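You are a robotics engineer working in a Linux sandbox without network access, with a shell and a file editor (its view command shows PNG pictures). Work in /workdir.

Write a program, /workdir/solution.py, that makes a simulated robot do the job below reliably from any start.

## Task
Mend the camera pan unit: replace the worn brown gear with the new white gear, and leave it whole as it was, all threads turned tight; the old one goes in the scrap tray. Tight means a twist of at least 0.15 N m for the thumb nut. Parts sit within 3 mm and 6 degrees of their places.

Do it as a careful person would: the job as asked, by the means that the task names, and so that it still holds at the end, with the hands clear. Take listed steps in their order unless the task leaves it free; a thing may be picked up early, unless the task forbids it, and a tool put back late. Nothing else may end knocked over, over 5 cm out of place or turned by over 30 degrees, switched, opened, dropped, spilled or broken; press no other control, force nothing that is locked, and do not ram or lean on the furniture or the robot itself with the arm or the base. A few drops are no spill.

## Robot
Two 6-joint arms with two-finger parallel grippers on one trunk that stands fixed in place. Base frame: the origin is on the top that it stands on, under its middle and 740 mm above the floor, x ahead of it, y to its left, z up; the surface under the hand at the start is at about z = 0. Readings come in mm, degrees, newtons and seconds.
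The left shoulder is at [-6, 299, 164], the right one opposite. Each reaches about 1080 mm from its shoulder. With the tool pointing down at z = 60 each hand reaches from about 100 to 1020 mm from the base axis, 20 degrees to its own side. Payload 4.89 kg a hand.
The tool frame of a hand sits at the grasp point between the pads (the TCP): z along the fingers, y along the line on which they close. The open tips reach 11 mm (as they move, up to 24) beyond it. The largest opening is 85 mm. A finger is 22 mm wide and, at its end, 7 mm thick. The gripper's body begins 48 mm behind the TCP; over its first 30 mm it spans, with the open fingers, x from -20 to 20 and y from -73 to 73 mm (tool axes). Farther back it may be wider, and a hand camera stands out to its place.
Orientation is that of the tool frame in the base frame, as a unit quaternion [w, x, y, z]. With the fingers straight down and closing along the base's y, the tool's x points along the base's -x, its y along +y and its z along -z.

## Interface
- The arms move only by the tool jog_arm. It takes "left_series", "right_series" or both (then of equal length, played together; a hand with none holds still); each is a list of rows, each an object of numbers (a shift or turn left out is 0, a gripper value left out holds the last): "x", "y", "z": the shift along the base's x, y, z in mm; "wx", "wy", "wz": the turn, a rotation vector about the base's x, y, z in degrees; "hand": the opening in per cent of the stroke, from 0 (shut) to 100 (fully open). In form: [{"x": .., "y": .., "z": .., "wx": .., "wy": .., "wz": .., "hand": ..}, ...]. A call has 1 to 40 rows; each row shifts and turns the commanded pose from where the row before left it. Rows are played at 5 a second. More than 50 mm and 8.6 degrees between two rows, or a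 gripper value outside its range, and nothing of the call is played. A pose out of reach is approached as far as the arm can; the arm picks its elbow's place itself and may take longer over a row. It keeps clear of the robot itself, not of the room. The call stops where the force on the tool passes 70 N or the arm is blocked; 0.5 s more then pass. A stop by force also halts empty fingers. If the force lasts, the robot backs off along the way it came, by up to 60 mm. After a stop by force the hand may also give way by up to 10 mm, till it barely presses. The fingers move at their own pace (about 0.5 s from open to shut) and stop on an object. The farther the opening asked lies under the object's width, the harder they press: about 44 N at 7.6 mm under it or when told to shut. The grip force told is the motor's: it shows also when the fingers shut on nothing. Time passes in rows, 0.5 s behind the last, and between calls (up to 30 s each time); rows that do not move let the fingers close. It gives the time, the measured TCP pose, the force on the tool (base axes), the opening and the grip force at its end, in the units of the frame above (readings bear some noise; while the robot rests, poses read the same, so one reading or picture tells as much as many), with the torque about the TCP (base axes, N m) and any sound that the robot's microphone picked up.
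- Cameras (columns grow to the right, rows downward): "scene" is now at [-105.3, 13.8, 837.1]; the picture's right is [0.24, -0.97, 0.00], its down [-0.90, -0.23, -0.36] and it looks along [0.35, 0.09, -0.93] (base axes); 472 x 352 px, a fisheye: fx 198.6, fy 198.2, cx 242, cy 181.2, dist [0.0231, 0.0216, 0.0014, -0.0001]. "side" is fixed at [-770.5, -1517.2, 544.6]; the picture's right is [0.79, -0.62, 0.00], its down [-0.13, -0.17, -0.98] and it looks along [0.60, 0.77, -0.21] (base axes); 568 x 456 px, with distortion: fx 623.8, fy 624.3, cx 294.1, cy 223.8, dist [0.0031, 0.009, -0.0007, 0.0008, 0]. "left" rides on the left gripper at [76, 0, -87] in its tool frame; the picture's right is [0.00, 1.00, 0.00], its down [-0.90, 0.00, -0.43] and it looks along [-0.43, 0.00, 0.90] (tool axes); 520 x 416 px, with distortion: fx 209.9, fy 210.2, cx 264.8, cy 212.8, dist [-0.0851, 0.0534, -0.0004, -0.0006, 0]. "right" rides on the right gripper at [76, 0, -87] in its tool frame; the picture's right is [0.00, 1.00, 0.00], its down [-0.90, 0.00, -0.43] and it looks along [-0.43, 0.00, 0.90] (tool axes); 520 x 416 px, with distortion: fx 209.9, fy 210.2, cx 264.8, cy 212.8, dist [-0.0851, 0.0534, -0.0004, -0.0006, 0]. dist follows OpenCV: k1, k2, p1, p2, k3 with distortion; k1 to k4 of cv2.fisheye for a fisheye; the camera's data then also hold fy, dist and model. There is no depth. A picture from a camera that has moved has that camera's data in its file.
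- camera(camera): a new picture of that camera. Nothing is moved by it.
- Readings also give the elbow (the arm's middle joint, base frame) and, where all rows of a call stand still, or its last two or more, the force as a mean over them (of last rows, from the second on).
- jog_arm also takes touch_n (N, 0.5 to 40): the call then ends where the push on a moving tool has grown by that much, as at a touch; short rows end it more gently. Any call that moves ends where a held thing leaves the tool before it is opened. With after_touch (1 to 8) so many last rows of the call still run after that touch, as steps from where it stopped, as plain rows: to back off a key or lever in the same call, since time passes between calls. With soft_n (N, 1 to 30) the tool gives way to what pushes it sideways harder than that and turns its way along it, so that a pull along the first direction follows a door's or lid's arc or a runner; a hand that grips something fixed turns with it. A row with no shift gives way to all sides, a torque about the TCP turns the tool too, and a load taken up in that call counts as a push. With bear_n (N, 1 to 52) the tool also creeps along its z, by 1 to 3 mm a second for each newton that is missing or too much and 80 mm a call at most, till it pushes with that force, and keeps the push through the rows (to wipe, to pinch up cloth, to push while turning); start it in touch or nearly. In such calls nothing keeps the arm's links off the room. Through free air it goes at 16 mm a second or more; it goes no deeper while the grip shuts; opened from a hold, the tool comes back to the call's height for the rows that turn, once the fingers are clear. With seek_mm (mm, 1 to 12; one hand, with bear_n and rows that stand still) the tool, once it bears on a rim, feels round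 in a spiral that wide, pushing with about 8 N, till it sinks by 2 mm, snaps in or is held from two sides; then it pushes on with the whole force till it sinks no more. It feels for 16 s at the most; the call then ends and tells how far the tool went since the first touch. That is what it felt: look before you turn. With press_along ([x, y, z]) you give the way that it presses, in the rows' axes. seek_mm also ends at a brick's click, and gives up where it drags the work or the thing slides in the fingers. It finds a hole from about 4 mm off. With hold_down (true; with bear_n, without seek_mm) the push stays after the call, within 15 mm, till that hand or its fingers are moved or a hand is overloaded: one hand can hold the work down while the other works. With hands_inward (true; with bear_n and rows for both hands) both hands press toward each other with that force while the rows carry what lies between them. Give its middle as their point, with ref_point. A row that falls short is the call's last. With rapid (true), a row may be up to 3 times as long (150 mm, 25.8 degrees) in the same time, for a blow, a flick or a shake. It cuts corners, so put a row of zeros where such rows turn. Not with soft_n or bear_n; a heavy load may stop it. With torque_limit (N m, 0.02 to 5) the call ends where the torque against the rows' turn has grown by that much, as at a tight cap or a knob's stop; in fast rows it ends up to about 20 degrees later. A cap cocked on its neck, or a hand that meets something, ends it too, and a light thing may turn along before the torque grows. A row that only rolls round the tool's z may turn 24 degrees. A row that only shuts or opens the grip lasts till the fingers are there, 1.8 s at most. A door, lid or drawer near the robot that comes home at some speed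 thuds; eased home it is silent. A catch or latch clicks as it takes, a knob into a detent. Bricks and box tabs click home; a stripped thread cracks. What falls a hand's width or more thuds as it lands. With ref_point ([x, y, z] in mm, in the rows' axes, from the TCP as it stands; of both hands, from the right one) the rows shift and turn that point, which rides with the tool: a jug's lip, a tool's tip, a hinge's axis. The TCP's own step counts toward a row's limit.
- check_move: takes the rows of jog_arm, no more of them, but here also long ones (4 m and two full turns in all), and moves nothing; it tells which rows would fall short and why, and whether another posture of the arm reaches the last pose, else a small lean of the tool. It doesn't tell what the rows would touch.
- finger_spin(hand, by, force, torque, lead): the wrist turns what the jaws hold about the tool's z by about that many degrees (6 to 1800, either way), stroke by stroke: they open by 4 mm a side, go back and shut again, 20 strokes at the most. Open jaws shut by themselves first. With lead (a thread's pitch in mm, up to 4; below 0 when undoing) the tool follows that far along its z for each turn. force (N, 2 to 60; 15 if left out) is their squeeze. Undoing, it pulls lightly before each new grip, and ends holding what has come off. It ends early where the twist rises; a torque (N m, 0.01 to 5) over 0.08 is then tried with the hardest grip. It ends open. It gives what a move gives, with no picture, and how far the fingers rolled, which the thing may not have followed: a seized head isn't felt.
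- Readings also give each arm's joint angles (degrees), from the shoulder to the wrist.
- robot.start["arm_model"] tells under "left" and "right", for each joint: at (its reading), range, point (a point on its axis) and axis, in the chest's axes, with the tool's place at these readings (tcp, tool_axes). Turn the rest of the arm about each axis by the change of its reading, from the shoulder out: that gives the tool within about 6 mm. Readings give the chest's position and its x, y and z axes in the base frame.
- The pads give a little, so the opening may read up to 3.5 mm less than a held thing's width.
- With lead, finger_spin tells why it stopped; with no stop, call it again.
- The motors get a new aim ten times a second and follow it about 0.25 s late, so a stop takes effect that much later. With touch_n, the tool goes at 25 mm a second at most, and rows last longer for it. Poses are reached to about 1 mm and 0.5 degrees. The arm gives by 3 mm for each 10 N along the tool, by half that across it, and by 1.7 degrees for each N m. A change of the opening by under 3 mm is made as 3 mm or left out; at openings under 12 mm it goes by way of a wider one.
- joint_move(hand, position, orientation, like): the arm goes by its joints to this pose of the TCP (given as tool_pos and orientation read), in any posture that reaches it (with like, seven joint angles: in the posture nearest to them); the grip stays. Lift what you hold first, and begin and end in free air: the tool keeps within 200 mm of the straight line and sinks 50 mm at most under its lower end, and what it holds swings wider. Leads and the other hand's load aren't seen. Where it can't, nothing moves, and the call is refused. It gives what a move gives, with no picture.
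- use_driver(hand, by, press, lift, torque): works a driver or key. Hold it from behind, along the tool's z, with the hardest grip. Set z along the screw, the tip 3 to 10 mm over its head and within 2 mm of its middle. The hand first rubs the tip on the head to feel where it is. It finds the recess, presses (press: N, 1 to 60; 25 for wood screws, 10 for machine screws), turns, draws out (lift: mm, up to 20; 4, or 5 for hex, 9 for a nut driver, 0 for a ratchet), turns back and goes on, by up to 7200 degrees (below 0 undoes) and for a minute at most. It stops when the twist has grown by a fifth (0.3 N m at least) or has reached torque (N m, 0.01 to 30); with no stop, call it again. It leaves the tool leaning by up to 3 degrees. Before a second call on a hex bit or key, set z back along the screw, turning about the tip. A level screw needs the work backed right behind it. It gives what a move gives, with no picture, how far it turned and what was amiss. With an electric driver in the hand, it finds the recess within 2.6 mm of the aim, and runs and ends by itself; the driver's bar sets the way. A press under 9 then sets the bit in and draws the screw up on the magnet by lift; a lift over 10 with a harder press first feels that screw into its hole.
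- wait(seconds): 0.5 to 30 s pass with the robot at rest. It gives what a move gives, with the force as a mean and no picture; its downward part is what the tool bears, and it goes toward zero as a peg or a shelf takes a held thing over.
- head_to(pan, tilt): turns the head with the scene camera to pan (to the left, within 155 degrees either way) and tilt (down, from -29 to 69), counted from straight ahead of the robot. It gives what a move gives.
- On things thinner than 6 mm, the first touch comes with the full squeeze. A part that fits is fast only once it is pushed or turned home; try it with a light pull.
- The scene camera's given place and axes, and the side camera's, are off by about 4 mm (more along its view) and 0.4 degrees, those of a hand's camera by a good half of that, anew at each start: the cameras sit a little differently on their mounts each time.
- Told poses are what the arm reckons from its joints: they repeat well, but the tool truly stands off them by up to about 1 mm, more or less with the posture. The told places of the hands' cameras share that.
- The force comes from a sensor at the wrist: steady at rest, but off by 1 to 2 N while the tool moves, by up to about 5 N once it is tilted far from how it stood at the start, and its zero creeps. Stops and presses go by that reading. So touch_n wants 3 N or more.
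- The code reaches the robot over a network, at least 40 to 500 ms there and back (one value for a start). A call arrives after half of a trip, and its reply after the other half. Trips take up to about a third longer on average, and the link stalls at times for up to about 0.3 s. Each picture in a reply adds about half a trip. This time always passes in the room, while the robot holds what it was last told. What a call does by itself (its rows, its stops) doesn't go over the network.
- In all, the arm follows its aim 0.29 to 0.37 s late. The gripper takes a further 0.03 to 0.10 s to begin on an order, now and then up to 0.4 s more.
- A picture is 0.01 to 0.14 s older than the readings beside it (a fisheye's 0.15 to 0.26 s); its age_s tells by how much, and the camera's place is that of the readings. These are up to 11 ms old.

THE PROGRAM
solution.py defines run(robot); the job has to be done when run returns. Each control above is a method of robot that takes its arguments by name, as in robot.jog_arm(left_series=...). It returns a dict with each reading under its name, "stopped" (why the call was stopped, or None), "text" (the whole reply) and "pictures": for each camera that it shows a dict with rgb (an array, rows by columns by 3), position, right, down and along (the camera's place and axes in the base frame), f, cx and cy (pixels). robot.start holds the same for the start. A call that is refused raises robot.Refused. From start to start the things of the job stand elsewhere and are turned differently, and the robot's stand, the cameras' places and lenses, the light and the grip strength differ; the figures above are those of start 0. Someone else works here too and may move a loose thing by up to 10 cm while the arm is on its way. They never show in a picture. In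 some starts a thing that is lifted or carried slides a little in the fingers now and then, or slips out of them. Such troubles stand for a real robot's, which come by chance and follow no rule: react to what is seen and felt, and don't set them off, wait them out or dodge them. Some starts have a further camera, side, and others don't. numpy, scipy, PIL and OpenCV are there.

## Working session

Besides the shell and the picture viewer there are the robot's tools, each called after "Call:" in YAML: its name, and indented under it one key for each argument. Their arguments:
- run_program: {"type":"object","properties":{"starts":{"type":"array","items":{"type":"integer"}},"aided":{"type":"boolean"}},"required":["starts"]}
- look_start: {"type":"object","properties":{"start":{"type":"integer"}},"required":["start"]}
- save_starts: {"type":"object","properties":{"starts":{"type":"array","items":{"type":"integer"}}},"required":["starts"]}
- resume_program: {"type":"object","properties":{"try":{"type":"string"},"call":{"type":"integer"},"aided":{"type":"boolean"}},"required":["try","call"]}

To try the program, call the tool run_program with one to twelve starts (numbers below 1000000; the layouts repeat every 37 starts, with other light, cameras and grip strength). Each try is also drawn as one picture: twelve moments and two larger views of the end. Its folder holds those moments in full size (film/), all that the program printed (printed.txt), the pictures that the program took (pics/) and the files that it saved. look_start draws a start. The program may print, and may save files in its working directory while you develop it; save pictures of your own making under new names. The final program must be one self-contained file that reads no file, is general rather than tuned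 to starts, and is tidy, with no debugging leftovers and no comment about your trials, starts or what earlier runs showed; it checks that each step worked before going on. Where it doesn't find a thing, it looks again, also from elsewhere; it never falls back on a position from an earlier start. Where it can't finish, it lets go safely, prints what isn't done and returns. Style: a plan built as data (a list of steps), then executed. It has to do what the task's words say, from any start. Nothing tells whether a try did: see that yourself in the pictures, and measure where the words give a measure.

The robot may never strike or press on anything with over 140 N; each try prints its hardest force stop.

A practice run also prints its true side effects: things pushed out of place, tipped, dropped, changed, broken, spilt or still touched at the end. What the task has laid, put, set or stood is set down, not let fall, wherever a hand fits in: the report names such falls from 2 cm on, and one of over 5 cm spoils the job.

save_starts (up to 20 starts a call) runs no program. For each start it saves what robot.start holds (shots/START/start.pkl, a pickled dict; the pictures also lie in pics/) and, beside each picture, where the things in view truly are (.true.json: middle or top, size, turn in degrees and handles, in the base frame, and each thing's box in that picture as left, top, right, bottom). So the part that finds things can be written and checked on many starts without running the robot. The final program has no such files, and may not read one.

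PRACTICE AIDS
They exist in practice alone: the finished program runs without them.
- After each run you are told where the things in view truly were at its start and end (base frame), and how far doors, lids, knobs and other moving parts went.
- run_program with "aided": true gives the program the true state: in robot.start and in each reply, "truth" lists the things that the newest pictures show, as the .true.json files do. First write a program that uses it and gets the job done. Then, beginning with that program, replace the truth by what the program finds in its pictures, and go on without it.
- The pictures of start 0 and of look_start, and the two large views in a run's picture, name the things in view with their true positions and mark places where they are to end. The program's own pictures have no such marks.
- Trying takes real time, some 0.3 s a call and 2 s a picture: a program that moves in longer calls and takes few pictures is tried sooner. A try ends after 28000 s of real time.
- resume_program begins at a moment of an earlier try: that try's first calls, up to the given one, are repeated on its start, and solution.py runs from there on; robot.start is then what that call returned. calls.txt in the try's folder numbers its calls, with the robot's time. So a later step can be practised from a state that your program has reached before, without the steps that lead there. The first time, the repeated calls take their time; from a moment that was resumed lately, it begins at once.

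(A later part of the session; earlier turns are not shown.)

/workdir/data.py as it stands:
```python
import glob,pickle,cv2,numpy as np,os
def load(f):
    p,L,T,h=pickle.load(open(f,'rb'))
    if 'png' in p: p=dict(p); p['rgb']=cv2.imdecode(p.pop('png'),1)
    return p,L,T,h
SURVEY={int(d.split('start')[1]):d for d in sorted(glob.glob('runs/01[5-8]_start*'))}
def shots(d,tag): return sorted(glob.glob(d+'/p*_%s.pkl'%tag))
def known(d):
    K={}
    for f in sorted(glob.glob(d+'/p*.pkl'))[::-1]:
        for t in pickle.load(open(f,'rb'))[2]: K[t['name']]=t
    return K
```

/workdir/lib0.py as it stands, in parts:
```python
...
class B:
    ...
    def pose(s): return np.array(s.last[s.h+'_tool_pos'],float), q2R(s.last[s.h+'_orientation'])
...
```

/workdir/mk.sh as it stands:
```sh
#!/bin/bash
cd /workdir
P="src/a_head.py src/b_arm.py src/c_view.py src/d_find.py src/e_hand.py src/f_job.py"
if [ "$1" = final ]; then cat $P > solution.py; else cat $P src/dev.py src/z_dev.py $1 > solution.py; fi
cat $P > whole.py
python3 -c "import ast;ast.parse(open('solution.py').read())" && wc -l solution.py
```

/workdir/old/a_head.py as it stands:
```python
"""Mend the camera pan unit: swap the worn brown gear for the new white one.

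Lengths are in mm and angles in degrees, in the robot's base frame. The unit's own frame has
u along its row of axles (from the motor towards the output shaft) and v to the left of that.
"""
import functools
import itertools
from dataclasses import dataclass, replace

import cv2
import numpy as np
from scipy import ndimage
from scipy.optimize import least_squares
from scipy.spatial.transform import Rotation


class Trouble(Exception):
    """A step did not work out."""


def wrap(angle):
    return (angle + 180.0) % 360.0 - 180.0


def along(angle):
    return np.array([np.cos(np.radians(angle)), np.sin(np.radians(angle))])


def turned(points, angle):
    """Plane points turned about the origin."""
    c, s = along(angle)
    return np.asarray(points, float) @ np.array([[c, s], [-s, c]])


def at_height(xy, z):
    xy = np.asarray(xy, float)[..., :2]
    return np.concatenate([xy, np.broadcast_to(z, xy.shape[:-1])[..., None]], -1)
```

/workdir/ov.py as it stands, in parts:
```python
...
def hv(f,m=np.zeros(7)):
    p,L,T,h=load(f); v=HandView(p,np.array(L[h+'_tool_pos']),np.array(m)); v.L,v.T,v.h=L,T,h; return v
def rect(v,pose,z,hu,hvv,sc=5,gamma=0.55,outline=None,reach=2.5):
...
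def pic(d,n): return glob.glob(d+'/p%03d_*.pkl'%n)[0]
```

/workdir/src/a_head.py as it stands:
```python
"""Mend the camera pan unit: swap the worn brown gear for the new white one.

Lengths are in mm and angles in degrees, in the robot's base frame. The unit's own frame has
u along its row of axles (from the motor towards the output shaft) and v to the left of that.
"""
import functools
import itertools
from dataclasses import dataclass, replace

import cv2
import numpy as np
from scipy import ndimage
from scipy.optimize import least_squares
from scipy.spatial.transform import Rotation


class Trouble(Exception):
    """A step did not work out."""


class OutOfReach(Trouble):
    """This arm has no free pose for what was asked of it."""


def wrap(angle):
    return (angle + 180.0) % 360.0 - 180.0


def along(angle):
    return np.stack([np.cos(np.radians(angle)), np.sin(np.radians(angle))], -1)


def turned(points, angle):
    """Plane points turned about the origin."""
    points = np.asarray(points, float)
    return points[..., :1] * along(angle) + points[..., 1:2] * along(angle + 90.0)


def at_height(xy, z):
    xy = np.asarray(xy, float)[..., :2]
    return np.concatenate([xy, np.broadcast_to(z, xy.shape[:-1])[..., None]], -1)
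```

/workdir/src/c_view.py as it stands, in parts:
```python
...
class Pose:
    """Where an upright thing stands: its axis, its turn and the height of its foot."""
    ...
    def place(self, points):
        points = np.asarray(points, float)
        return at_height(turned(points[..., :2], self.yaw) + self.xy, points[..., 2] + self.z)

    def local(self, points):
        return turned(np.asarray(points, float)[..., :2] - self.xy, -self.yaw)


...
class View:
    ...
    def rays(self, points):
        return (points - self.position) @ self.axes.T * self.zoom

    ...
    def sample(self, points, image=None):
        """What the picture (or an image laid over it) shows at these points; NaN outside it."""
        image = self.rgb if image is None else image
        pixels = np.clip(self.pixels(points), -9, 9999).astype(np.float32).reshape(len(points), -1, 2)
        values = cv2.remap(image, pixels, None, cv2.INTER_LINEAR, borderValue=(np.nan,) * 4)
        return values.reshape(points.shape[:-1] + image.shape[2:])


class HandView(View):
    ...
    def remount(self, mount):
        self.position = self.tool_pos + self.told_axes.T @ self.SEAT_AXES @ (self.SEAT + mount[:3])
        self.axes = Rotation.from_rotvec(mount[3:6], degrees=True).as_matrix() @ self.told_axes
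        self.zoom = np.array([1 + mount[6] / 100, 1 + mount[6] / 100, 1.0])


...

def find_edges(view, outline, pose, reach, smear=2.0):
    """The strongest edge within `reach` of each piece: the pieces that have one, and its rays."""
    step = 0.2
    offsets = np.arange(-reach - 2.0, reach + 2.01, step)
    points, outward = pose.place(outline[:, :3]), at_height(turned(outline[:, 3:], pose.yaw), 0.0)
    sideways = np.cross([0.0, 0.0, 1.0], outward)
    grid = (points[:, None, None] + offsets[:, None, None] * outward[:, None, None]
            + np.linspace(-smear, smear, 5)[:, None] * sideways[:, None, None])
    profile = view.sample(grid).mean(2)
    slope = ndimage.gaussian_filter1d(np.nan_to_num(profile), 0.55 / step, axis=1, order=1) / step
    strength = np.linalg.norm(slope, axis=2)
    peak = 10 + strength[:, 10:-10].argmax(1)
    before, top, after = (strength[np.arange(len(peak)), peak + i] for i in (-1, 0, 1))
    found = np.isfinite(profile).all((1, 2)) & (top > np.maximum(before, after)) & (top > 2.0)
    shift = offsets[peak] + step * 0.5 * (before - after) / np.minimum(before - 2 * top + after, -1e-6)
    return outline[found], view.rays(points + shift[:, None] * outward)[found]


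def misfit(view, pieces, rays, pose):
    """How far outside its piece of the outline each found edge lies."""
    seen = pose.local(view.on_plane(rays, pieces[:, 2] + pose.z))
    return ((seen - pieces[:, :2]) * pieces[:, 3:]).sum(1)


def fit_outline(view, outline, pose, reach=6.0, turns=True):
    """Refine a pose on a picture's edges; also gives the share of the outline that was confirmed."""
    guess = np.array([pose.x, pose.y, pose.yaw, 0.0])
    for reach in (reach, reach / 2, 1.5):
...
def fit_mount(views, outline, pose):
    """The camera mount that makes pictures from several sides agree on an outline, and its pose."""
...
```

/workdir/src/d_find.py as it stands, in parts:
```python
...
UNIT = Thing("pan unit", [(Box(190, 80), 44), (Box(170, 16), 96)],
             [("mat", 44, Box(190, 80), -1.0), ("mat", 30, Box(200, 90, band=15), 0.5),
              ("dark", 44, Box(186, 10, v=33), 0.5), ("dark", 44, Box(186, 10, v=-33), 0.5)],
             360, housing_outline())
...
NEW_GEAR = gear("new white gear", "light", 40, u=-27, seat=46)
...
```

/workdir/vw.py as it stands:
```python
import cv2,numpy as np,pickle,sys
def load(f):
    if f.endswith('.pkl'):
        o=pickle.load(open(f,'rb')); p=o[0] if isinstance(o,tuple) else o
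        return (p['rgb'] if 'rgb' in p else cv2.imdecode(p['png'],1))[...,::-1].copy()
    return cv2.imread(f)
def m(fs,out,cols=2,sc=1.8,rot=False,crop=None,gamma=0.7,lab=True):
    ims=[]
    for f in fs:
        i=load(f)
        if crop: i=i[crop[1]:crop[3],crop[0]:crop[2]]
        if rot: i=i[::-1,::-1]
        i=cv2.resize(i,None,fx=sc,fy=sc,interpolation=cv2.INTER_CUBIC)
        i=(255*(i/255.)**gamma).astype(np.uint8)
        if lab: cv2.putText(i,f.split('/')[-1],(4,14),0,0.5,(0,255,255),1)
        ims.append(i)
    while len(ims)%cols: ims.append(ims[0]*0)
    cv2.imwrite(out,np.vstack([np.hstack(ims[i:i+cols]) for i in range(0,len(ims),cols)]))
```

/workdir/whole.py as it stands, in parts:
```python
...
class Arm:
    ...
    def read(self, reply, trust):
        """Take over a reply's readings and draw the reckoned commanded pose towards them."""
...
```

View /workdir/v/a.png

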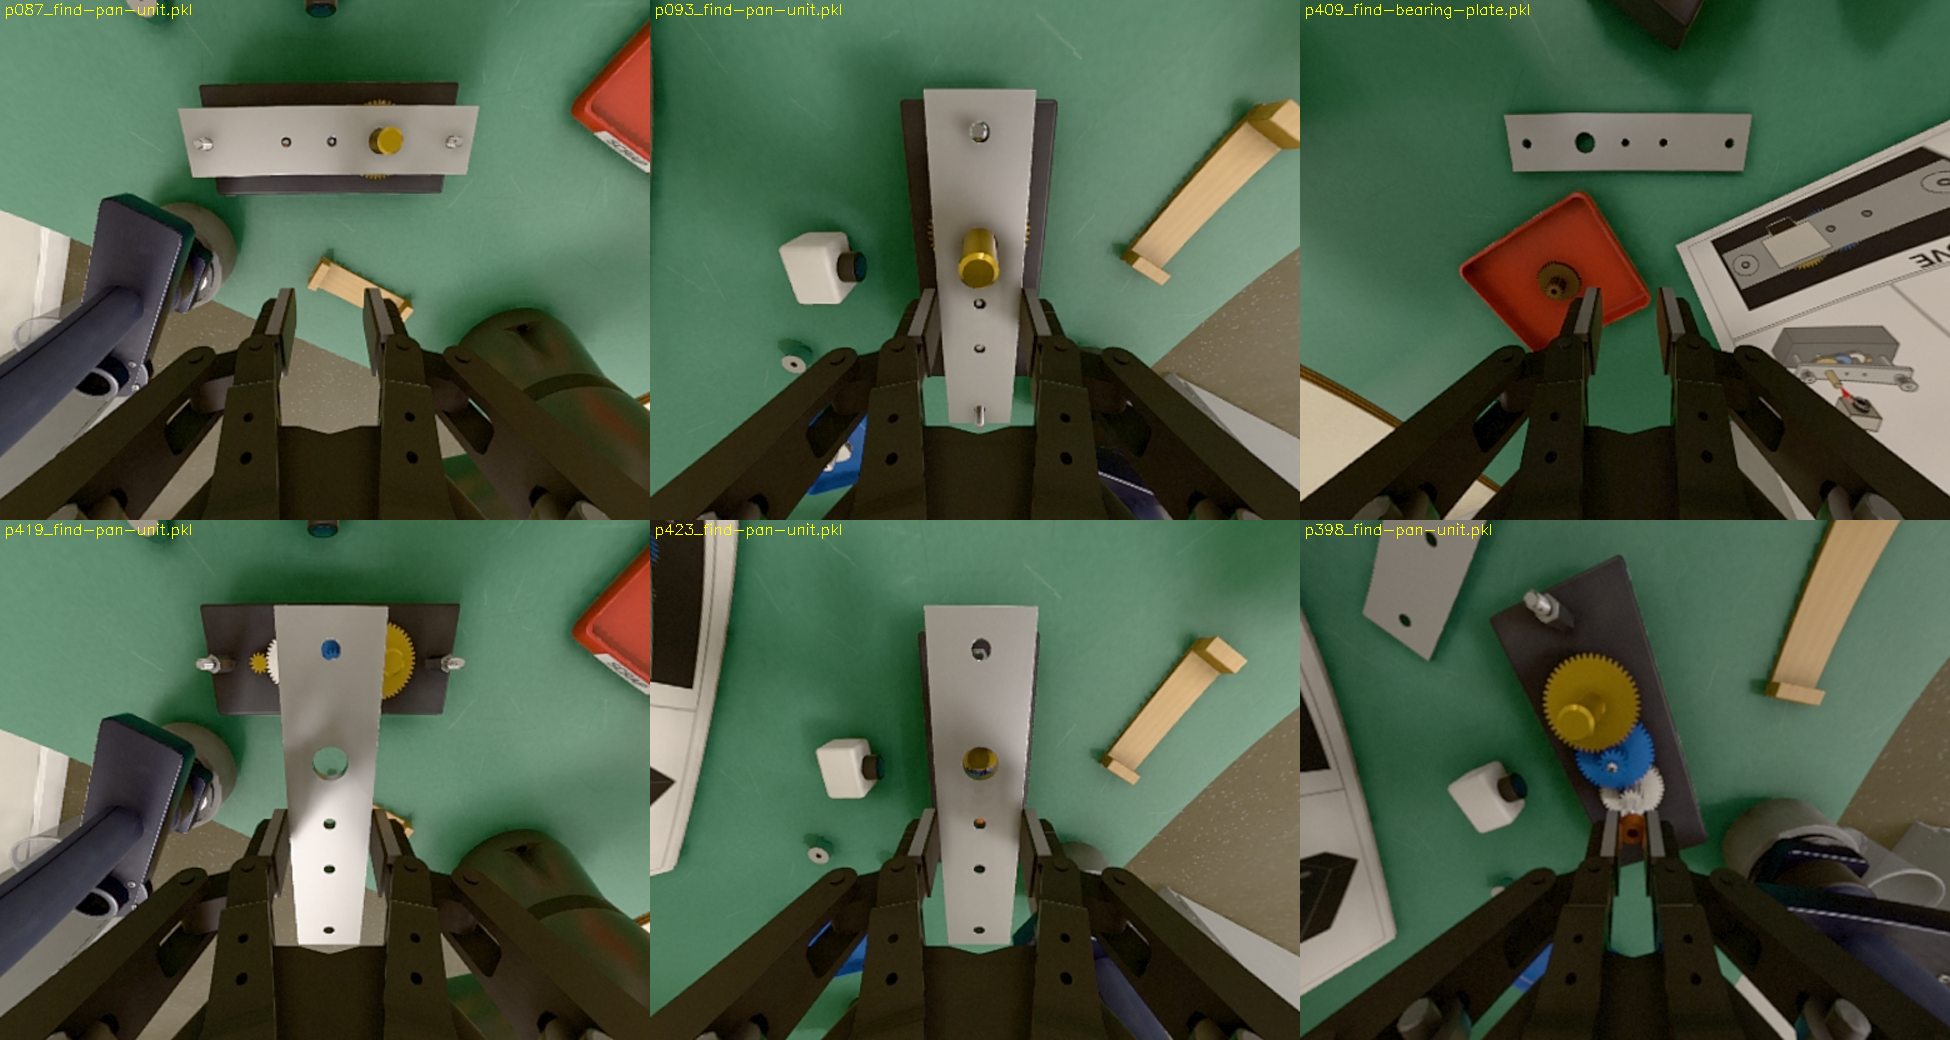

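```bash
cd /workdir && f=$(ls runs/*/leaf0_255.pkl); d=$(dirname $f); python3 - <<E
from vw import m
m(['$d/leaf-130_255.pkl','$d/leaf0_255.pkl','$d/leaf130_255.pkl','$d/leaf-130_185.pkl','$d/leaf0_185.pkl','$d/leaf130_185.pkl'],'v/a.png',3,1.28,rot=False)
E
```

```text
(no output)
```

View /workdir/v/a.png

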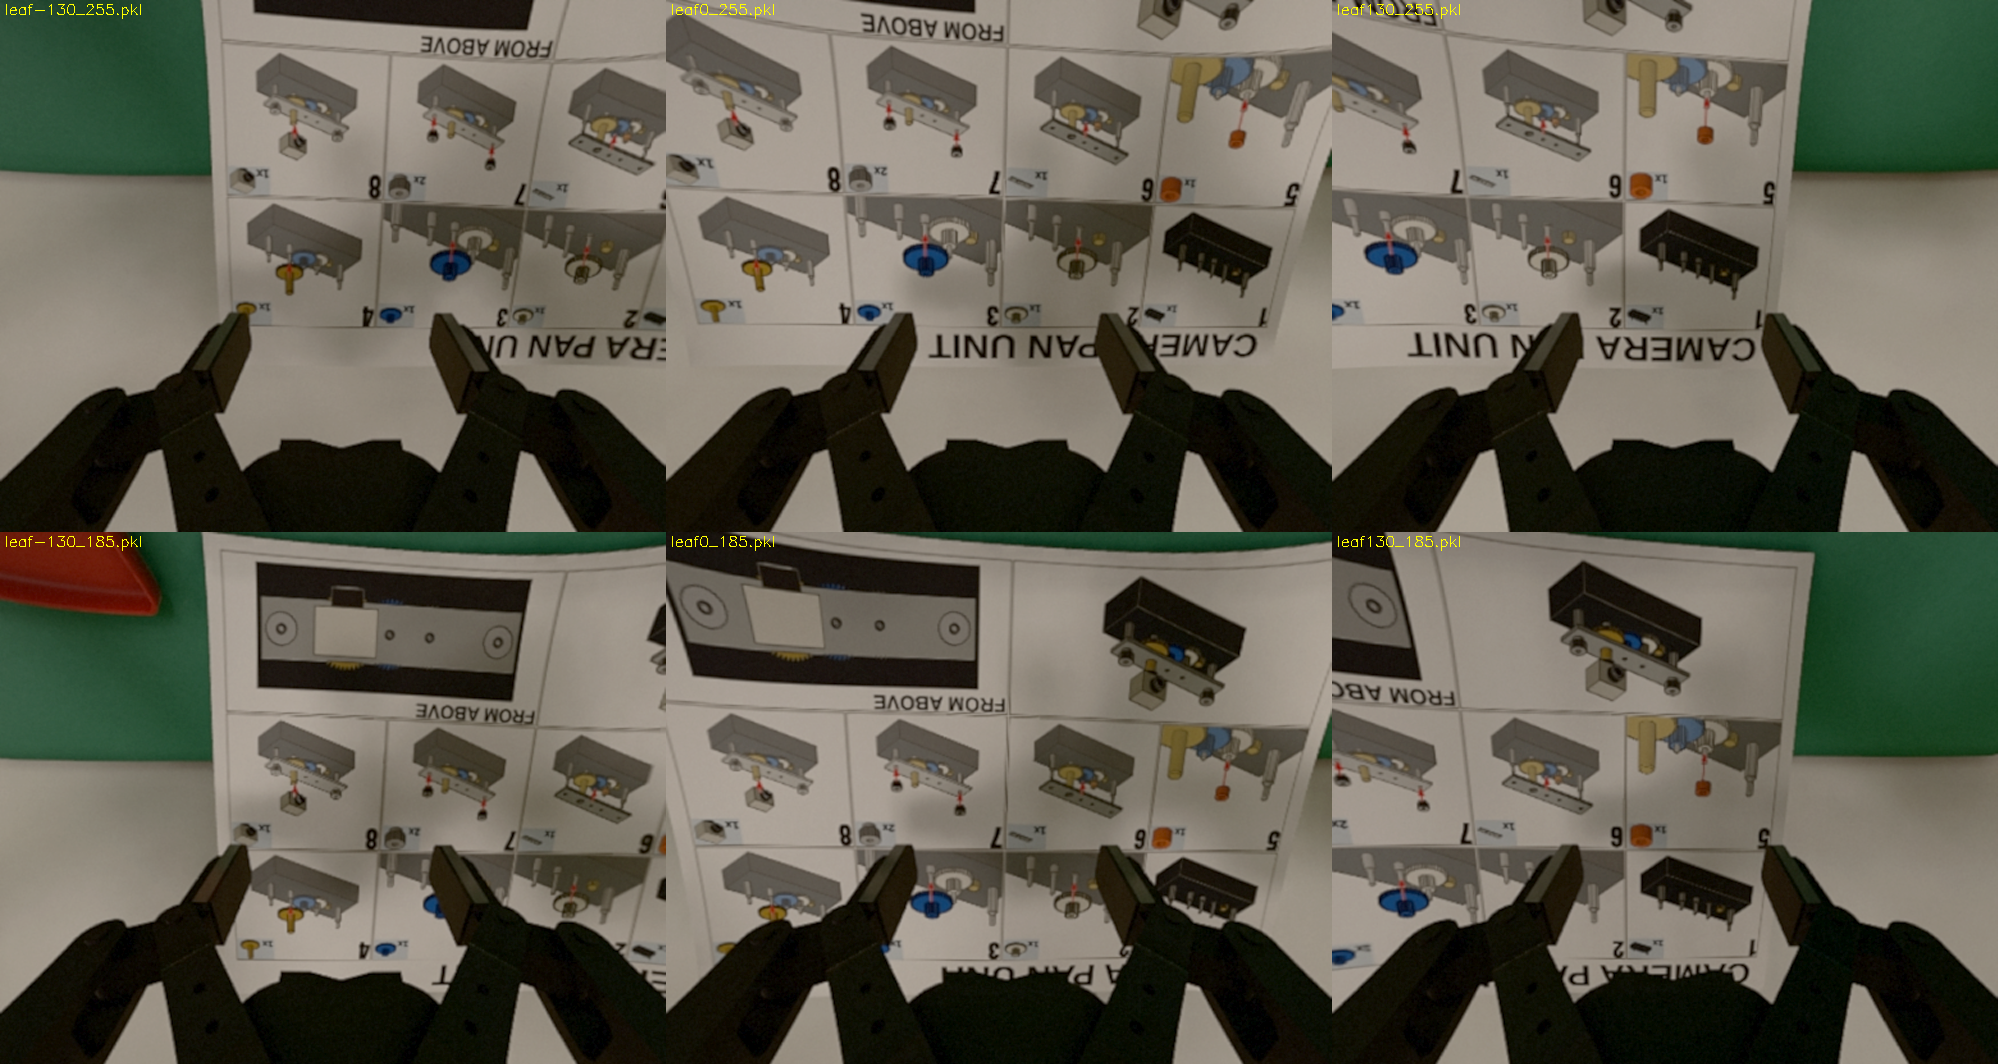

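```bash
cd /workdir && cat t9.py; ls runs/016_start5 runs/019_start14 | head -80; grep -n "calibrate\|find pan unit\|T pan" runs/020_start0/log.txt | grep -v picture | cut -c1-160
```

```text
exec(open('src/a_head.py').read()+open('src/b_arm.py').read()+open('src/c_view.py').read())
from data import *
import time,sys
np.set_printoptions(precision=2,suppress=True,linewidth=200,floatmode='fixed')
mode=sys.argv[1]
def hv(f,m=np.zeros(7)):
    p,L,T,h=load(f); tp=np.array(L[h+'_tool_pos'])
    if 'told' in mode:
        ax=np.array([p['right'],p['down'],p['along']]); tp=np.array(p['position'])-ax.T@HandView.SEAT_AXES@HandView.SEAT
    return HandView(p,tp,m)
HO=rectangle(188,78,44,corner=1,pitch=3); HO=HO[(np.abs(HO[:,1])>27)&~((HO[:,0]>20)&(HO[:,0]<75)&(HO[:,1]<0))]
PL=rectangle(184,40,84,1,pitch=3); PL=PL[((np.abs(PL[:,0])<91)&((PL[:,0]<5)))|((np.abs(PL[:,1])>11)&(np.abs(PL[:,0])>91))]
E=[];S=[];G=[]
for s,d in sorted(SURVEY.items()):
    K=known(d); H=K['pan unit housing']; P=Pose(*H['centre'][:2],H['yaw'])
    vs=[hv(f) for f in shots(d,'unit?')+shots(d,'unithigh')]
    g,md=fit_mount(vs,[HO,PL] if 'pl' in mode else [HO],P,np.zeros(7))
    Hp=Pose(*g[7:10]); e=[]
    for f in shots(d,'unit*'):
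        po,q=fit_outline(hv(f,g[:7]),HO,Hp); e.append([*Hp.local(po.xy),po.yaw-Hp.yaw,q])
    S.append(np.sqrt((np.array(e)**2).mean(0))); E.append(np.r_[g[7:11]-[P.x,P.y,P.yaw,0],md]); G.append(g[:7])
E=np.array(E);print(mode,'err mean',E.mean(0),'std',E.std(0),'max',np.abs(E).max(0),'scatter',np.mean(S,0),np.max(S,0),'mount',np.mean(G,0),np.std(G,0))
runs/016_start5:
calls.txt
film
film.png
log.txt
p006_scene.pkl
p007_idleL.pkl
p008_idleR.pkl
p012_unithigh.pkl
p015_unit0.pkl
p018_unit1.pkl
p021_unit2.pkl
p024_unit3.pkl
p028_unithigh2.pkl
p035_white.pkl
p040_whiteabove.pkl
p044_whitegrip.pkl
p046_whiteair.pkl
p048_whiteair2.pkl
p050_whiteair3.pkl
p055_scene2.pkl
pics
printed.txt
solution.py

runs/019_start14:
calls.txt
film
film.png
log.txt
p006_scene.pkl
p007_idleL.pkl
p008_idleR.pkl
p023_hover.pkl
p027_spin.pkl
p030_spin.pkl
p033_spin.pkl
p036_spin.pkl
p039_spin.pkl
p042_spin.pkl
pics
printed.txt
solution.py
37:   > calibrate  ('right', [-2.71, 0.94, -3.77, -0.2, -0.28, 0.36, -0.58], '(166.99 -79.27 yaw -59.30 z 0.0)')
43:   > find pan unit (167.04 -79.21 yaw -59.13 z 0.0)
44:     T pan unit housing [167.0, -79.0, 48.0] -59.0 0 [0.0, 96.0]
64:   > find pan unit (166.49 -79.64 yaw -59.19 z 0.0)
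65:     T pan unit housing [167.0, -79.0, 48.0] -60.0 0 [0.0, 96.0]
88:   > find pan unit (165.79 -80.44 yaw -60.25 z 0.0)
89:     T pan unit housing [166.0, -80.0, 48.0] -60.0 0 [0.0, 96.0]
112:   > find pan unit (165.14 -80.43 yaw -59.85 z 0.0)
113:     T pan unit housing [165.0, -81.0, 48.0] -60.0 0 [0.0, 96.0]
133:   > find pan unit (166.37 -80.30 yaw -59.67 z 0.0)
134:     T pan unit housing [165.0, -81.0, 48.0] -60.0 0 [0.0, 96.0]
154:   > find pan unit (165.32 -80.49 yaw -59.85 z 0.0)
155:     T pan unit housing [165.0, -81.0, 48.0] -60.0 0 [0.0, 96.0]
175:   > find pan unit (165.31 -80.37 yaw -59.76 z 0.0)
176:     T pan unit housing [165.0, -81.0, 48.0] -60.0 0 [0.0, 96.0]
196:   > find pan unit (165.48 -80.19 yaw -59.65 z 0.0)
197:     T pan unit housing [165.0, -81.0, 48.0] -60.0 0 [0.0, 96.0]
245:   > find pan unit (165.66 -80.44 yaw -59.75 z 0.0)
246:     T pan unit housing [165.0, -81.0, 48.0] -60.0 0 [0.0, 96.0]
280:   > calibrate  ('left', [2.78, -0.08, -5.79, 0.49, 0.18, 0.05, 0.01], '(164.83 -80.27 yaw -60.14 z 0.0)')
300:   > find pan unit (165.14 -80.64 yaw -60.22 z 0.0)
301:     T pan unit housing [165.0, -81.0, 48.0] -60.0 0 [0.0, 96.0]
377:   > find pan unit (164.29 -81.66 yaw -60.25 z 0.0)
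378:     T pan unit housing [165.0, -81.0, 48.0] -60.0 0 [0.0, 96.0]
411:   > find pan unit (165.76 -78.80 yaw -59.80 z 0.0)
412:     T pan unit housing [165.0, -81.0, 48.0] -60.0 0 [0.0, 96.0]
486:  !! find pan unit OutOfReach('the right hand did not get where it was sent')
521:   > find pan unit (165.04 -80.31 yaw -60.31 z 0.0)
522:     T pan unit housing [165.0, -81.0, 48.0] -60.0 0 [0.0, 96.0]
555:   > find pan unit (164.90 -81.44 yaw -59.93 z 0.0)
556:     T pan unit housing [165.0, -81.0, 48.0] -60.0 0 [0.0, 96.0]
```

```bash
cd /workdir && cp -r src old/src_020 && python3 - <<'E'
s=open('src/c_view.py').read()
a=s.index('def find_edges'); b=s.index('def misfit')
new='''def find_edges(view, outline, pose, reach, smear=2.0):
    """Where the thing's hue gives way to that of the ground: the pieces that have such an edge, and its rays.

    Only hue counts, so sheen and shadows are no edges. Where the camera sees a wall, its foot is taken.
    """
    step = 0.2
    offsets = np.arange(-reach - 3.0, reach + 3.01, step)
    outline = outline.copy()
    outline[((pose.local(view.position) - outline[:, :2]) * outline[:, 3:]).sum(1) > 0, 2] = 0.0
    points, outward = pose.place(outline[:, :3]), at_height(turned(outline[:, 3:], pose.yaw), 0.0)
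    sideways = np.cross([0.0, 0.0, 1.0], outward)
    grid = (points[:, None, None] + offsets[:, None, None] * outward[:, None, None]
            + np.linspace(-smear, smear, 5)[:, None] * sideways[:, None, None])
    profile = np.nan_to_num(view.sample(grid).mean(2))
    own, ground = (np.median(unit(profile[:, half]), axis=(0, 1)) for half in (offsets < 0, offsets > 0))
    level = profile @ unit(ground - own * (own @ ground) / (own @ own))
    slope = ndimage.gaussian_filter1d(level, SIG / step, axis=1, order=1) / step
    rows, peak = np.arange(len(level)), 15 + slope[:, 15:-15].argmax(1)
    before, top, after = (slope[rows, peak + i] for i in (-1, 0, 1))
    inside, outside = level[rows, peak - 15], level[rows, peak + 15]
    found = profile.any(2).all(1) & (top > np.maximum(before, after)) & (outside > 3 + 2 * np.abs(inside))
    shift = offsets[peak] + step * 0.5 * (before - after) / np.minimum(before - 2 * top + after, -1e-6)
    return outline[found], view.rays(points + shift[:, None] * outward)[found]


SIG=0.8
'''
s=s[:a]+new+s[b:]
open('src/c_view.py','w').write(s)
s=open('src/a_head.py').read()
s=s.replace('def at_height','''def unit(vectors):
    return vectors / np.maximum(np.linalg.norm(vectors, axis=-1, keepdims=True), 1e-9)


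def at_height''')
open('src/a_head.py','w').write(s)
E
./mk.sh; cat > t10.py <<'E'
from ov import *
import sys
whole.SIG=float(sys.argv[1]) if len(sys.argv)>1 else 0.8
d='runs/020_start0'
P=Pose(167,-79,-59)
mr,pr=fit_mount([hv(pic(d,n)) for n in (12,15,18,21,24,27)],UNIT.outline,P)
ml,pl=fit_mount([hv(pic(d,n)) for n in (206,209,212,215,218)],UNIT.outline,Pose(165,-81,-60))
print(mr,pr,ml,pl)
M={'left':ml,'right':mr}; ims=[]
for n in (30,47,67,87,104,121,138,155,191,232,284,310,394,419):
    v=hv(pic(d,n)); v.remount(M[v.h])
    po,q=fit_outline(v,UNIT.outline,Pose(166,-80,-59),4.0)
    print(n,v.h,'%.0f'%np.degrees(np.arctan2(*v.axes[0,:2])),np.r_[po.xy,po.yaw,q])
    if n in (30,104,155,284,310,419): ims.append(rect(v,po,44,110,55,4,outline=UNIT.outline))
grid(ims,2)
E
python3 t10.py
```

```text
1178 solution.py
[-2.61  0.77 -4.31 -0.24 -0.29  0.32 -0.22] Pose(x=np.float64(167.0249072476316), y=np.float64(-79.24988733534039), yaw=np.float64(-59.243102383112756), z=0.0) [ 2.26  0.12 -5.85  0.40  0.26 -0.01 -0.12] Pose(x=np.float64(164.90321854856984), y=np.float64(-80.27648126798935), yaw=np.float64(-60.18571660198424), z=0.0)
30 right 149 [167.08 -79.14 -59.18   0.98]
47 right 149 [166.53 -79.60 -59.22   0.97]
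67 right 149 [165.83 -80.43 -60.19   0.96]
87 right 150 [165.07 -80.44 -59.73   1.00]
104 right 150 [165.61 -80.13 -59.75   0.99]
121 right 149 [165.20 -80.58 -59.70   1.00]
138 right 149 [165.17 -80.45 -59.73   1.00]
155 right 149 [165.34 -80.32 -59.69   0.98]
191 right 149 [165.42 -80.40 -59.69   1.00]
232 left -30 [165.15 -80.66 -60.18   1.00]
284 left -30 [164.61 -80.69 -60.18   0.98]
310 right 150 [165.38 -80.52 -59.79   1.00]
394 left -30 [164.94 -80.44 -60.28   1.00]
419 right 150 [165.22 -80.46 -59.79   0.84]
```

View /workdir/v/a.png

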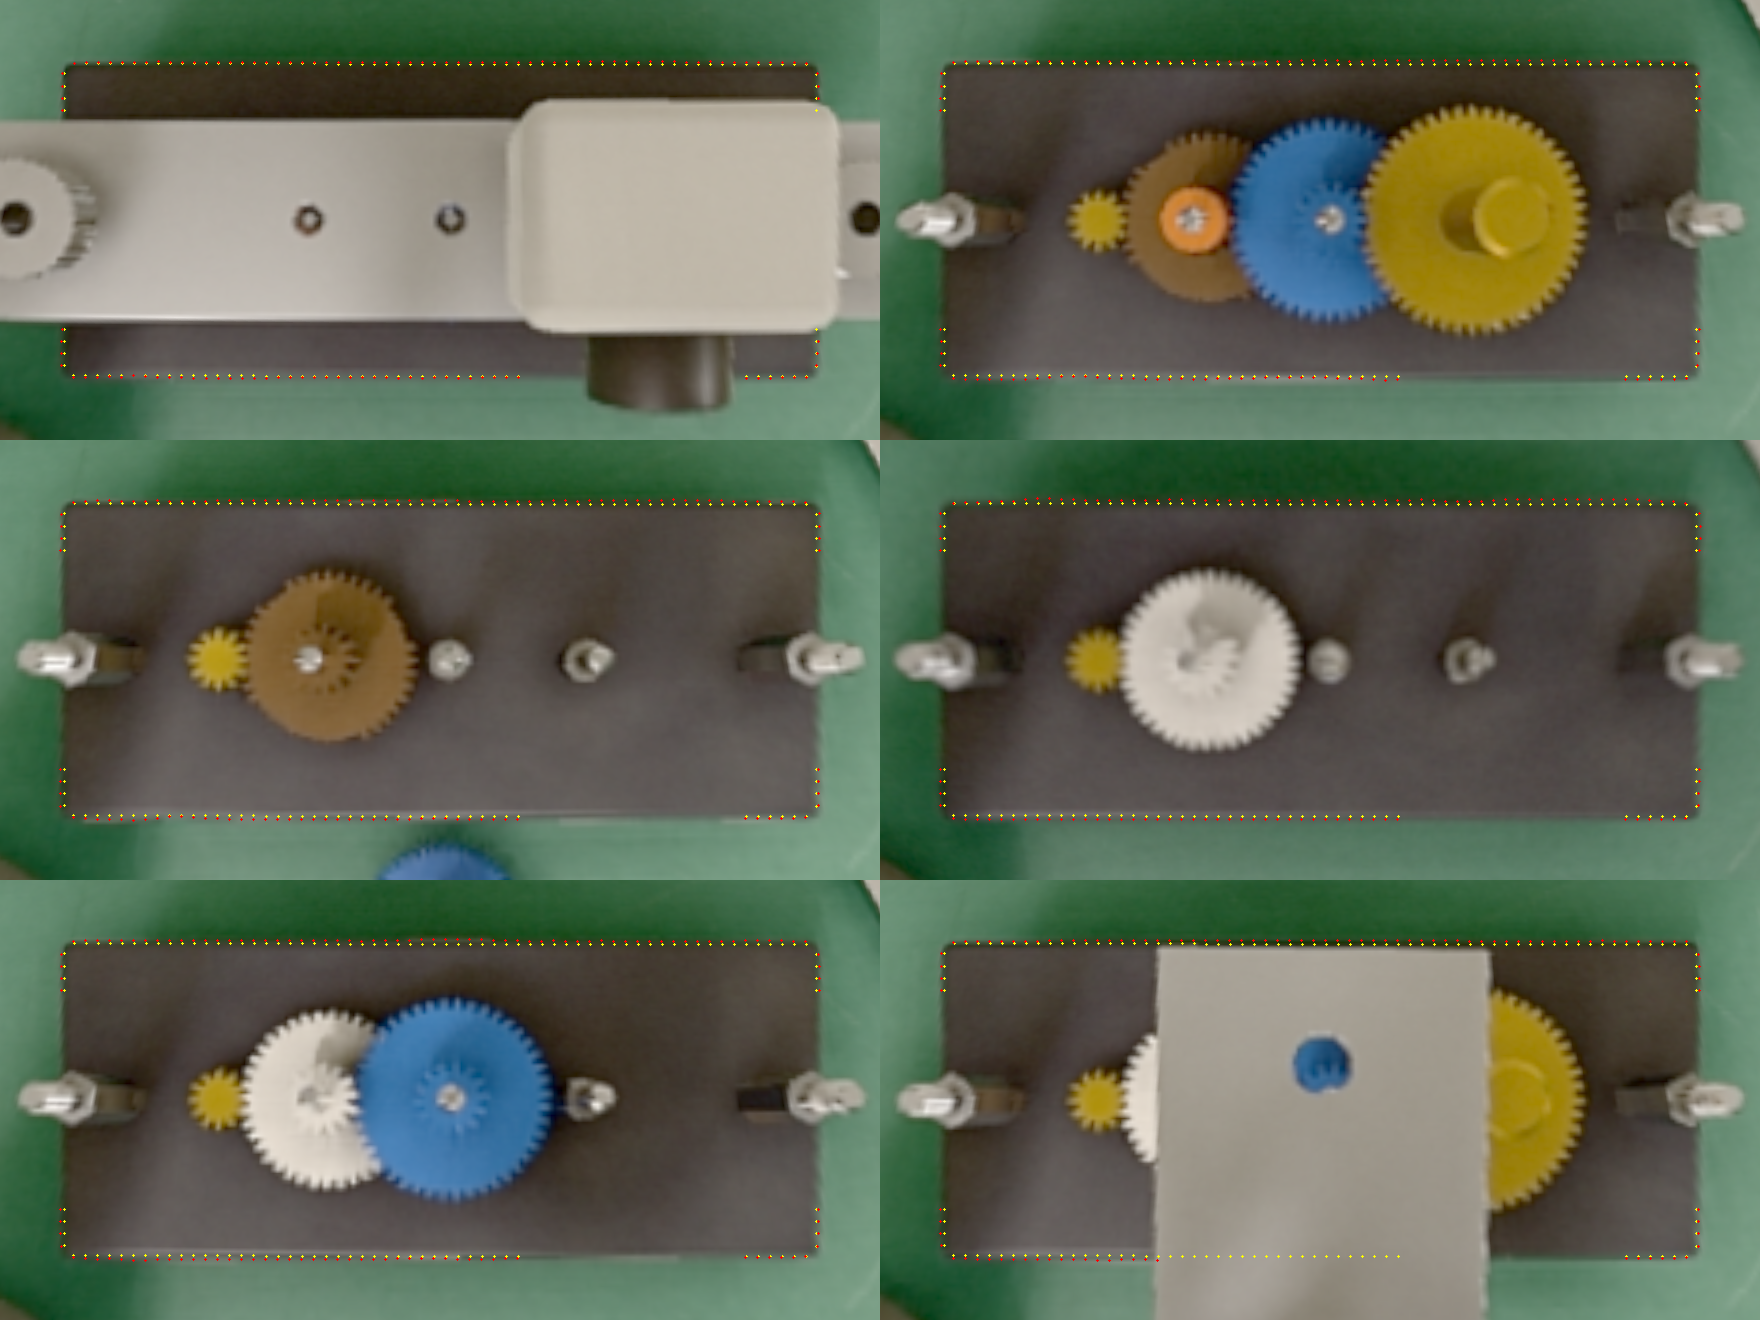

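```bash
cd /workdir && cat > t9.py <<'E'
from ov import *
import time,sys
whole.SIG=float(sys.argv[1])
E=[];S=[];G=[];W=[]
for s,d in sorted(SURVEY.items()):
    K=known(d); H=K['pan unit housing']; P=Pose(*H['centre'][:2],H['yaw'])
    vs=[hv(f) for f in shots(d,'unit?')+shots(d,'unithigh')]
    g,Hp=fit_mount(vs,UNIT.outline,Pose(P.x+2,P.y-2,P.yaw+1))
    e=[]
    for f in shots(d,'unit*'):
        po,q=fit_outline(hv(f,g),UNIT.outline,Pose(Hp.x+2,Hp.y+1,Hp.yaw-1),4.0); e.append([*Hp.local(po.xy),po.yaw-Hp.yaw,q])
    e=np.array(e)
    S.append(np.r_[np.sqrt((e[:,:3]**2).mean(0)),e[:,3].min()]); E.append([Hp.x-P.x,Hp.y-P.y,Hp.yaw-P.yaw]); G.append(g)
    for f in shots(d,'white'):
        v=hv(f,g); t=K['white gear']; 
        po,q=fit_outline(v,NEW_GEAR.outline,Pose(t['centre'][0]+1.5,t['centre'][1]-1.5,0,4),4.0,False); W.append([*(po.xy-t['centre'][:2]),q])
E=np.array(E);print('err mean',E.mean(0),'std',E.std(0),'max',np.abs(E).max(0),'scatter',np.mean(S,0),np.max(S,0),np.min(S,0),'mount',np.mean(G,0),np.std(G,0))
W=np.array(W); print(W.mean(0),W.std(0),W.min(0),W.max(0))
E
(python3 t9.py 0.55 & python3 t9.py 1.0; wait)
```

```text
err mean [ 0.11 -0.02  0.11] std [0.47 0.49 0.48] max [1.44 1.62 1.68] scatter [0.26 0.13 0.07 0.77] [1.43 0.69 0.36 0.99] [0.06 0.02 0.02 0.17] mount [-0.05 -0.32 -2.58  0.19 -0.13  0.01 -0.18] [1.95 1.66 2.78 0.15 0.27 0.26 0.48]
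[0.67 0.16 0.06] [0.79 0.87 0.11] [-0.83 -1.58  0.00] [2.52 3.47 0.50]
err mean [ 0.07 -0.05  0.15] std [0.46 0.50 0.46] max [1.42 1.62 1.31] scatter [0.33 0.15 0.09 0.70] [2.11 0.79 0.43 0.98] [0.05 0.02 0.03 0.02] mount [-0.06 -0.49 -2.52  0.18 -0.18  0.03 -0.15] [1.94 1.73 2.68 0.16 0.27 0.25 0.51]
[0.63 0.04 0.14] [0.80 0.74 0.17] [-0.95 -1.79  0.00] [2.85 1.92 0.62]
```

```bash
cd /workdir && cat > t11.py <<'E'
from ov import *
ims=[];R=[]
for s,d in sorted(SURVEY.items()):
    K=known(d); H=K['pan unit housing']; P=Pose(*H['centre'][:2],H['yaw'])
    vs=[hv(f) for f in shots(d,'unit?')+shots(d,'unithigh')]
    g,Hp=fit_mount(vs,UNIT.outline,Pose(P.x+2,P.y-2,P.yaw+1))
    o=[]
    for f in shots(d,'unit*'):
        v=hv(f,g);po,q=fit_outline(v,UNIT.outline,Pose(Hp.x+2,Hp.y+1,Hp.yaw-1),4.0); o.append(q); R.append((q,s,f,rect(v,Hp,44,110,55,4,outline=UNIT.outline)))
    print(s,np.array(o),np.array([Hp.x-P.x,Hp.y-P.y,Hp.yaw-P.yaw]))
    if s<4:
        f=shots(d,'white')[0]; v=hv(f,g); t=K['white gear']; ims.append(rect(v,Pose(*t['centre'][:2],0,4),5,40,27,8,outline=NEW_GEAR.outline))
R.sort(key=lambda r:r[0]); print([r[:3] for r in R[:6]])
grid([r[3] for r in R[:6]]+ims[:2],2)
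E
python3 t11.py
```

```text
0 [1.00 0.95 0.99 0.96 0.95 0.97] [ 0.05 -0.21 -0.47]
1 [1.00 0.98 1.00 0.98 0.99] [ 0.53 -0.12  0.27]Traceback (most recent call last):
  File "/workdir/t11.py", line 12, in <module>
    f=shots(d,'white')[0]; v=hv(f,g); t=K['white gear']; ims.append(rect(v,Pose(*t['centre'][:2],0,4),5,40,27,8,outline=NEW_GEAR.outline))
      ~~~~~~~~~~~~~~~~^^^
IndexError: list index out of range
```

View /workdir/v/a.png

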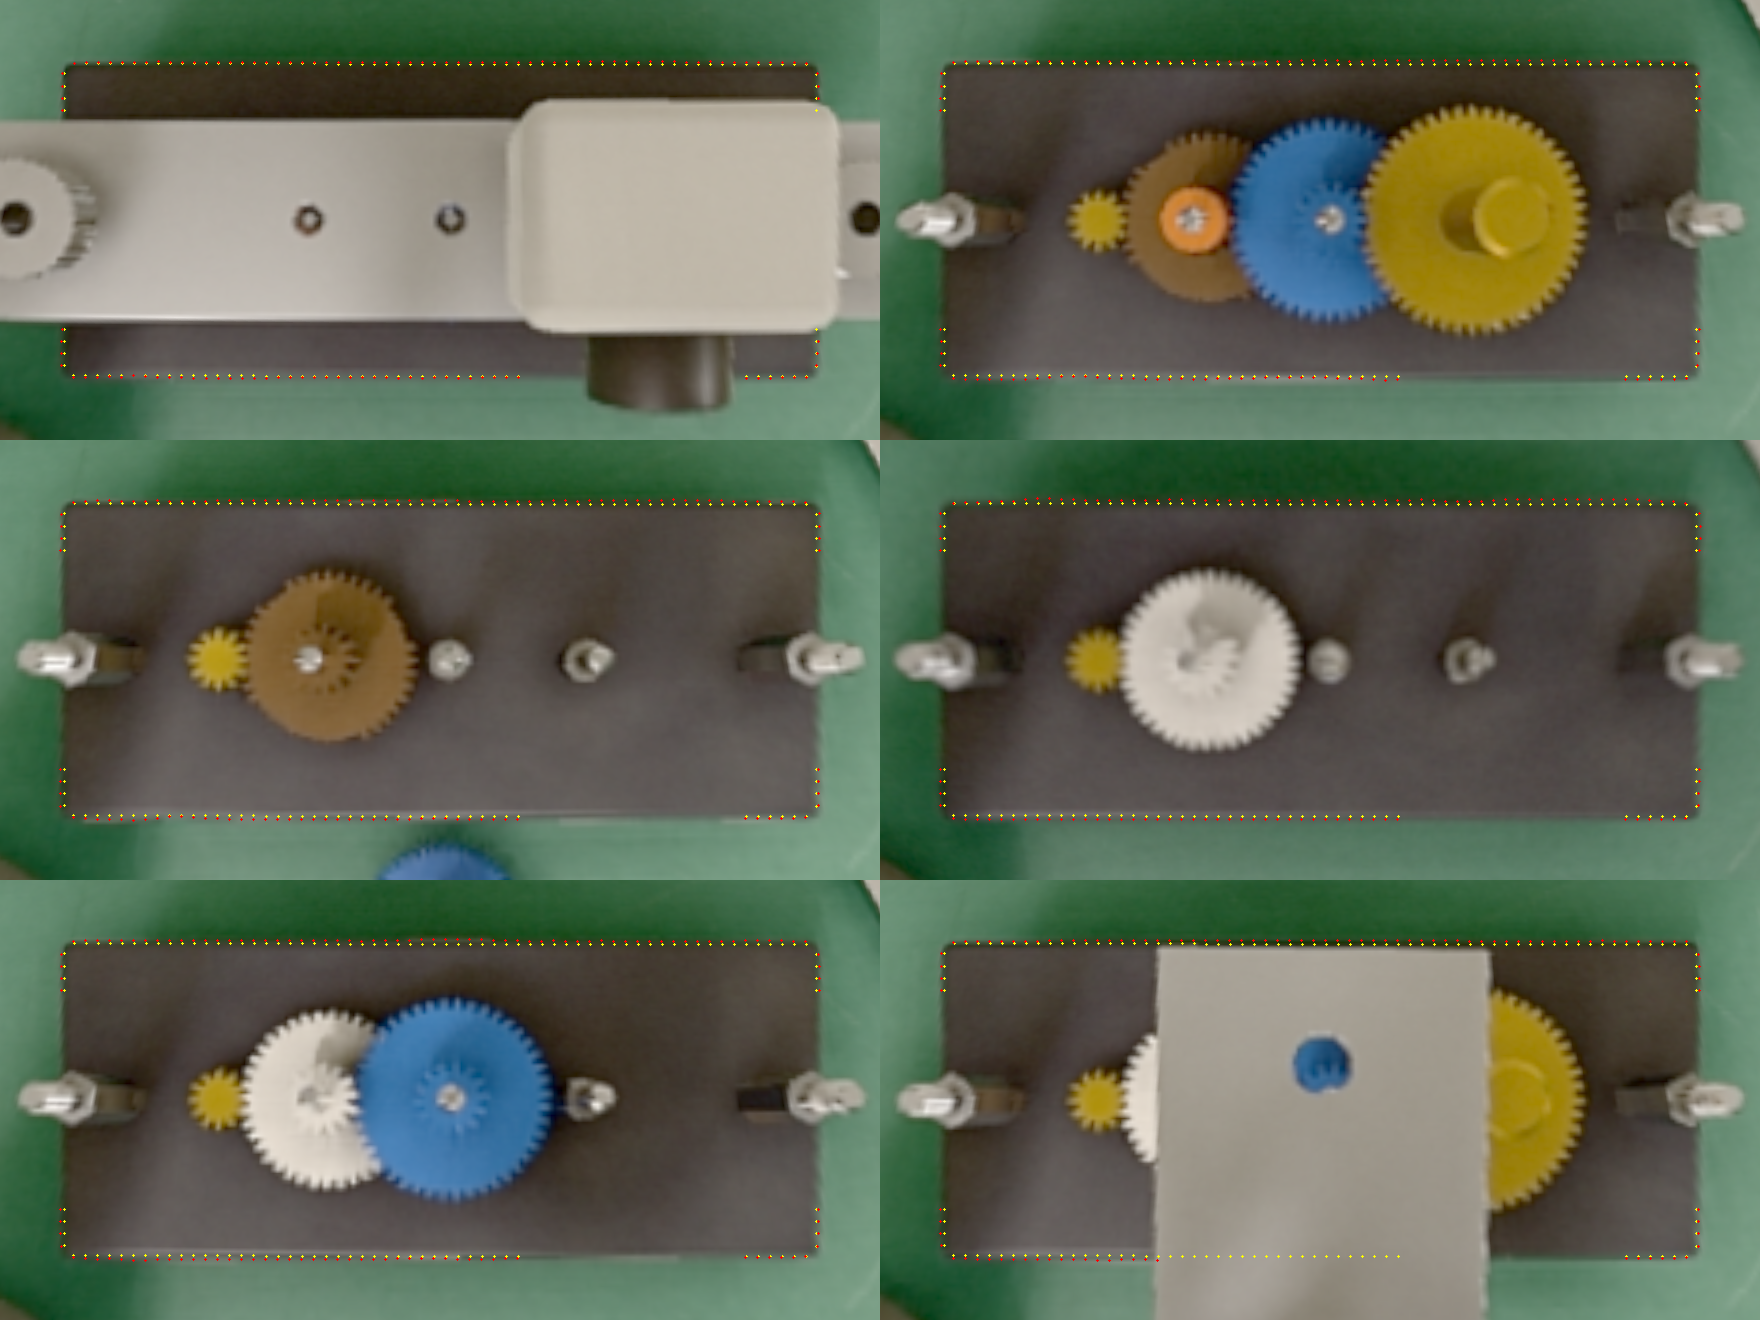

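```bash
cd /workdir && sed -i "s/if s<4:/if s in (0,5):/" t11.py && python3 t11.py
```

```text
0 [1.00 0.95 0.99 0.96 0.95 0.97] [ 0.05 -0.21 -0.47]
1 [1.00 0.98 1.00 0.98 0.99] [ 0.53 -0.12  0.27]
2 [0.90 0.96 0.97 1.00 1.00 0.92] [-0.61  0.37  0.43]
3 [0.93 0.85 0.93 0.98 0.98 0.90] [-0.49  0.18  0.24]
4 [0.98 0.95 0.99 1.00 0.99 0.95] [0.56 0.83 0.00]
5 [0.76 0.96 0.93 0.93 0.97 0.71] [-0.09 -0.07  0.02]
6 [0.99 0.98 1.00 0.98 1.00] [ 0.29 -0.44 -0.07]
7 [0.77 0.93 0.98 1.00 0.79] [-0.08  0.29 -0.08]
8 [0.89 0.90 0.98 1.00 0.98 0.86] [-0.40 -0.45  0.56]
9 [0.99 0.98 1.00 0.99 0.99] [-0.29 -0.16  0.20]
10 [0.55 0.91 0.86 0.98 0.94 0.54] [0.58 0.87 0.30]
11 [0.87 0.94 0.98 1.00 0.98 0.80] [-0.30 -0.30  0.11]
12 [0.61 0.93 0.98 1.00 0.98 0.56] [-0.38  0.20 -0.26]
13 [0.75 0.93 0.97 1.00 0.99 0.70] [0.41 0.16 0.37]
14 [0.59 0.90 0.93 0.96 0.61] [-0.09  0.07  0.11]
15 [0.97 0.95 0.99 0.98 0.92 0.96] [-0.20 -0.41  0.41]
16 [0.84 0.96 0.98 0.95 0.95 0.91] [-0.04 -0.04  1.22]
17 [0.70 0.91 0.95 0.92 0.59] [ 0.75  0.06 -0.01]
18 [0.92 0.93 0.99 1.00 0.98 0.89] [ 0.83 -0.38 -0.09]
19 [0.87 0.93 0.98 0.99 0.98 0.84] [ 1.17 -0.49 -0.27]
20 [0.88 0.98 0.98 0.93 0.99 0.90] [ 0.03  0.05 -0.56]
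21 [0.31 0.96 0.96 0.97 0.89 0.36] [-0.21 -0.92 -0.40]
22 [0.88 0.98 1.00 0.98 0.82] [-0.45 -0.08 -0.19]
23 [0.79 0.93 0.98 1.00 0.99 0.80] [ 0.19 -0.61  0.49]
24 [0.85 0.93 0.97 0.97 0.98 0.80] [ 1.43 -0.20 -0.52]
25 [0.85 0.99 0.93 0.98 1.00 0.92] [0.13 0.28 0.30]
26 [0.49 0.91 0.95 0.96 0.96 0.48] [0.68 1.62 0.61]
27 [0.36 0.94 0.95 0.90 0.93 0.36] [ 0.05 -0.74 -0.50]
28 [0.33 0.87 0.86 0.48 0.94 0.41] [-0.03  0.03 -0.58]
29 [0.97 0.94 0.98 1.00 0.98 0.94] [-0.45 -0.55 -0.13]
30 [0.14 0.87 0.64 0.80 0.20] [ 0.12 -0.34  1.69]
31 [0.61 0.95 0.98 0.99 0.99 0.61] [0.41 0.74 0.38]
32 [0.93 0.94 1.00 1.00 0.98 0.96] [-0.47  0.31  1.05]
33 [0.87 0.95 0.99 1.00 0.97 0.93] [ 0.11  0.16 -0.25]
34 [0.96 0.95 0.99 1.00 0.99 0.96] [ 0.12 -0.48 -0.06]
35 [0.39 0.92 0.84 0.89 0.88 0.30] [-0.57  0.36 -0.17]
36 [0.90 0.98 1.00 0.97 0.94 0.89] [ 0.24 -0.49 -0.08]
38 [0.98 0.99 0.99 0.99 0.99] [0.35 0.02 0.45]
[(np.float64(0.13934426229508196), 30, 'runs/018_start30/p012_unithigh.pkl'), (np.float64(0.19672131147540983), 30, 'runs/018_start30/p025_unithigh2.pkl'), (np.float64(0.29508196721311475), 35, 'runs/018_start35/p028_unithigh2.pkl'), (np.float64(0.3114754098360656), 21, 'runs/017_start21/p012_unithigh.pkl'), (np.float64(0.32786885245901637), 28, 'runs/018_start28/p012_unithigh.pkl'), (np.float64(0.36065573770491804), 21, 'runs/017_start21/p028_unithigh2.pkl')]
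```

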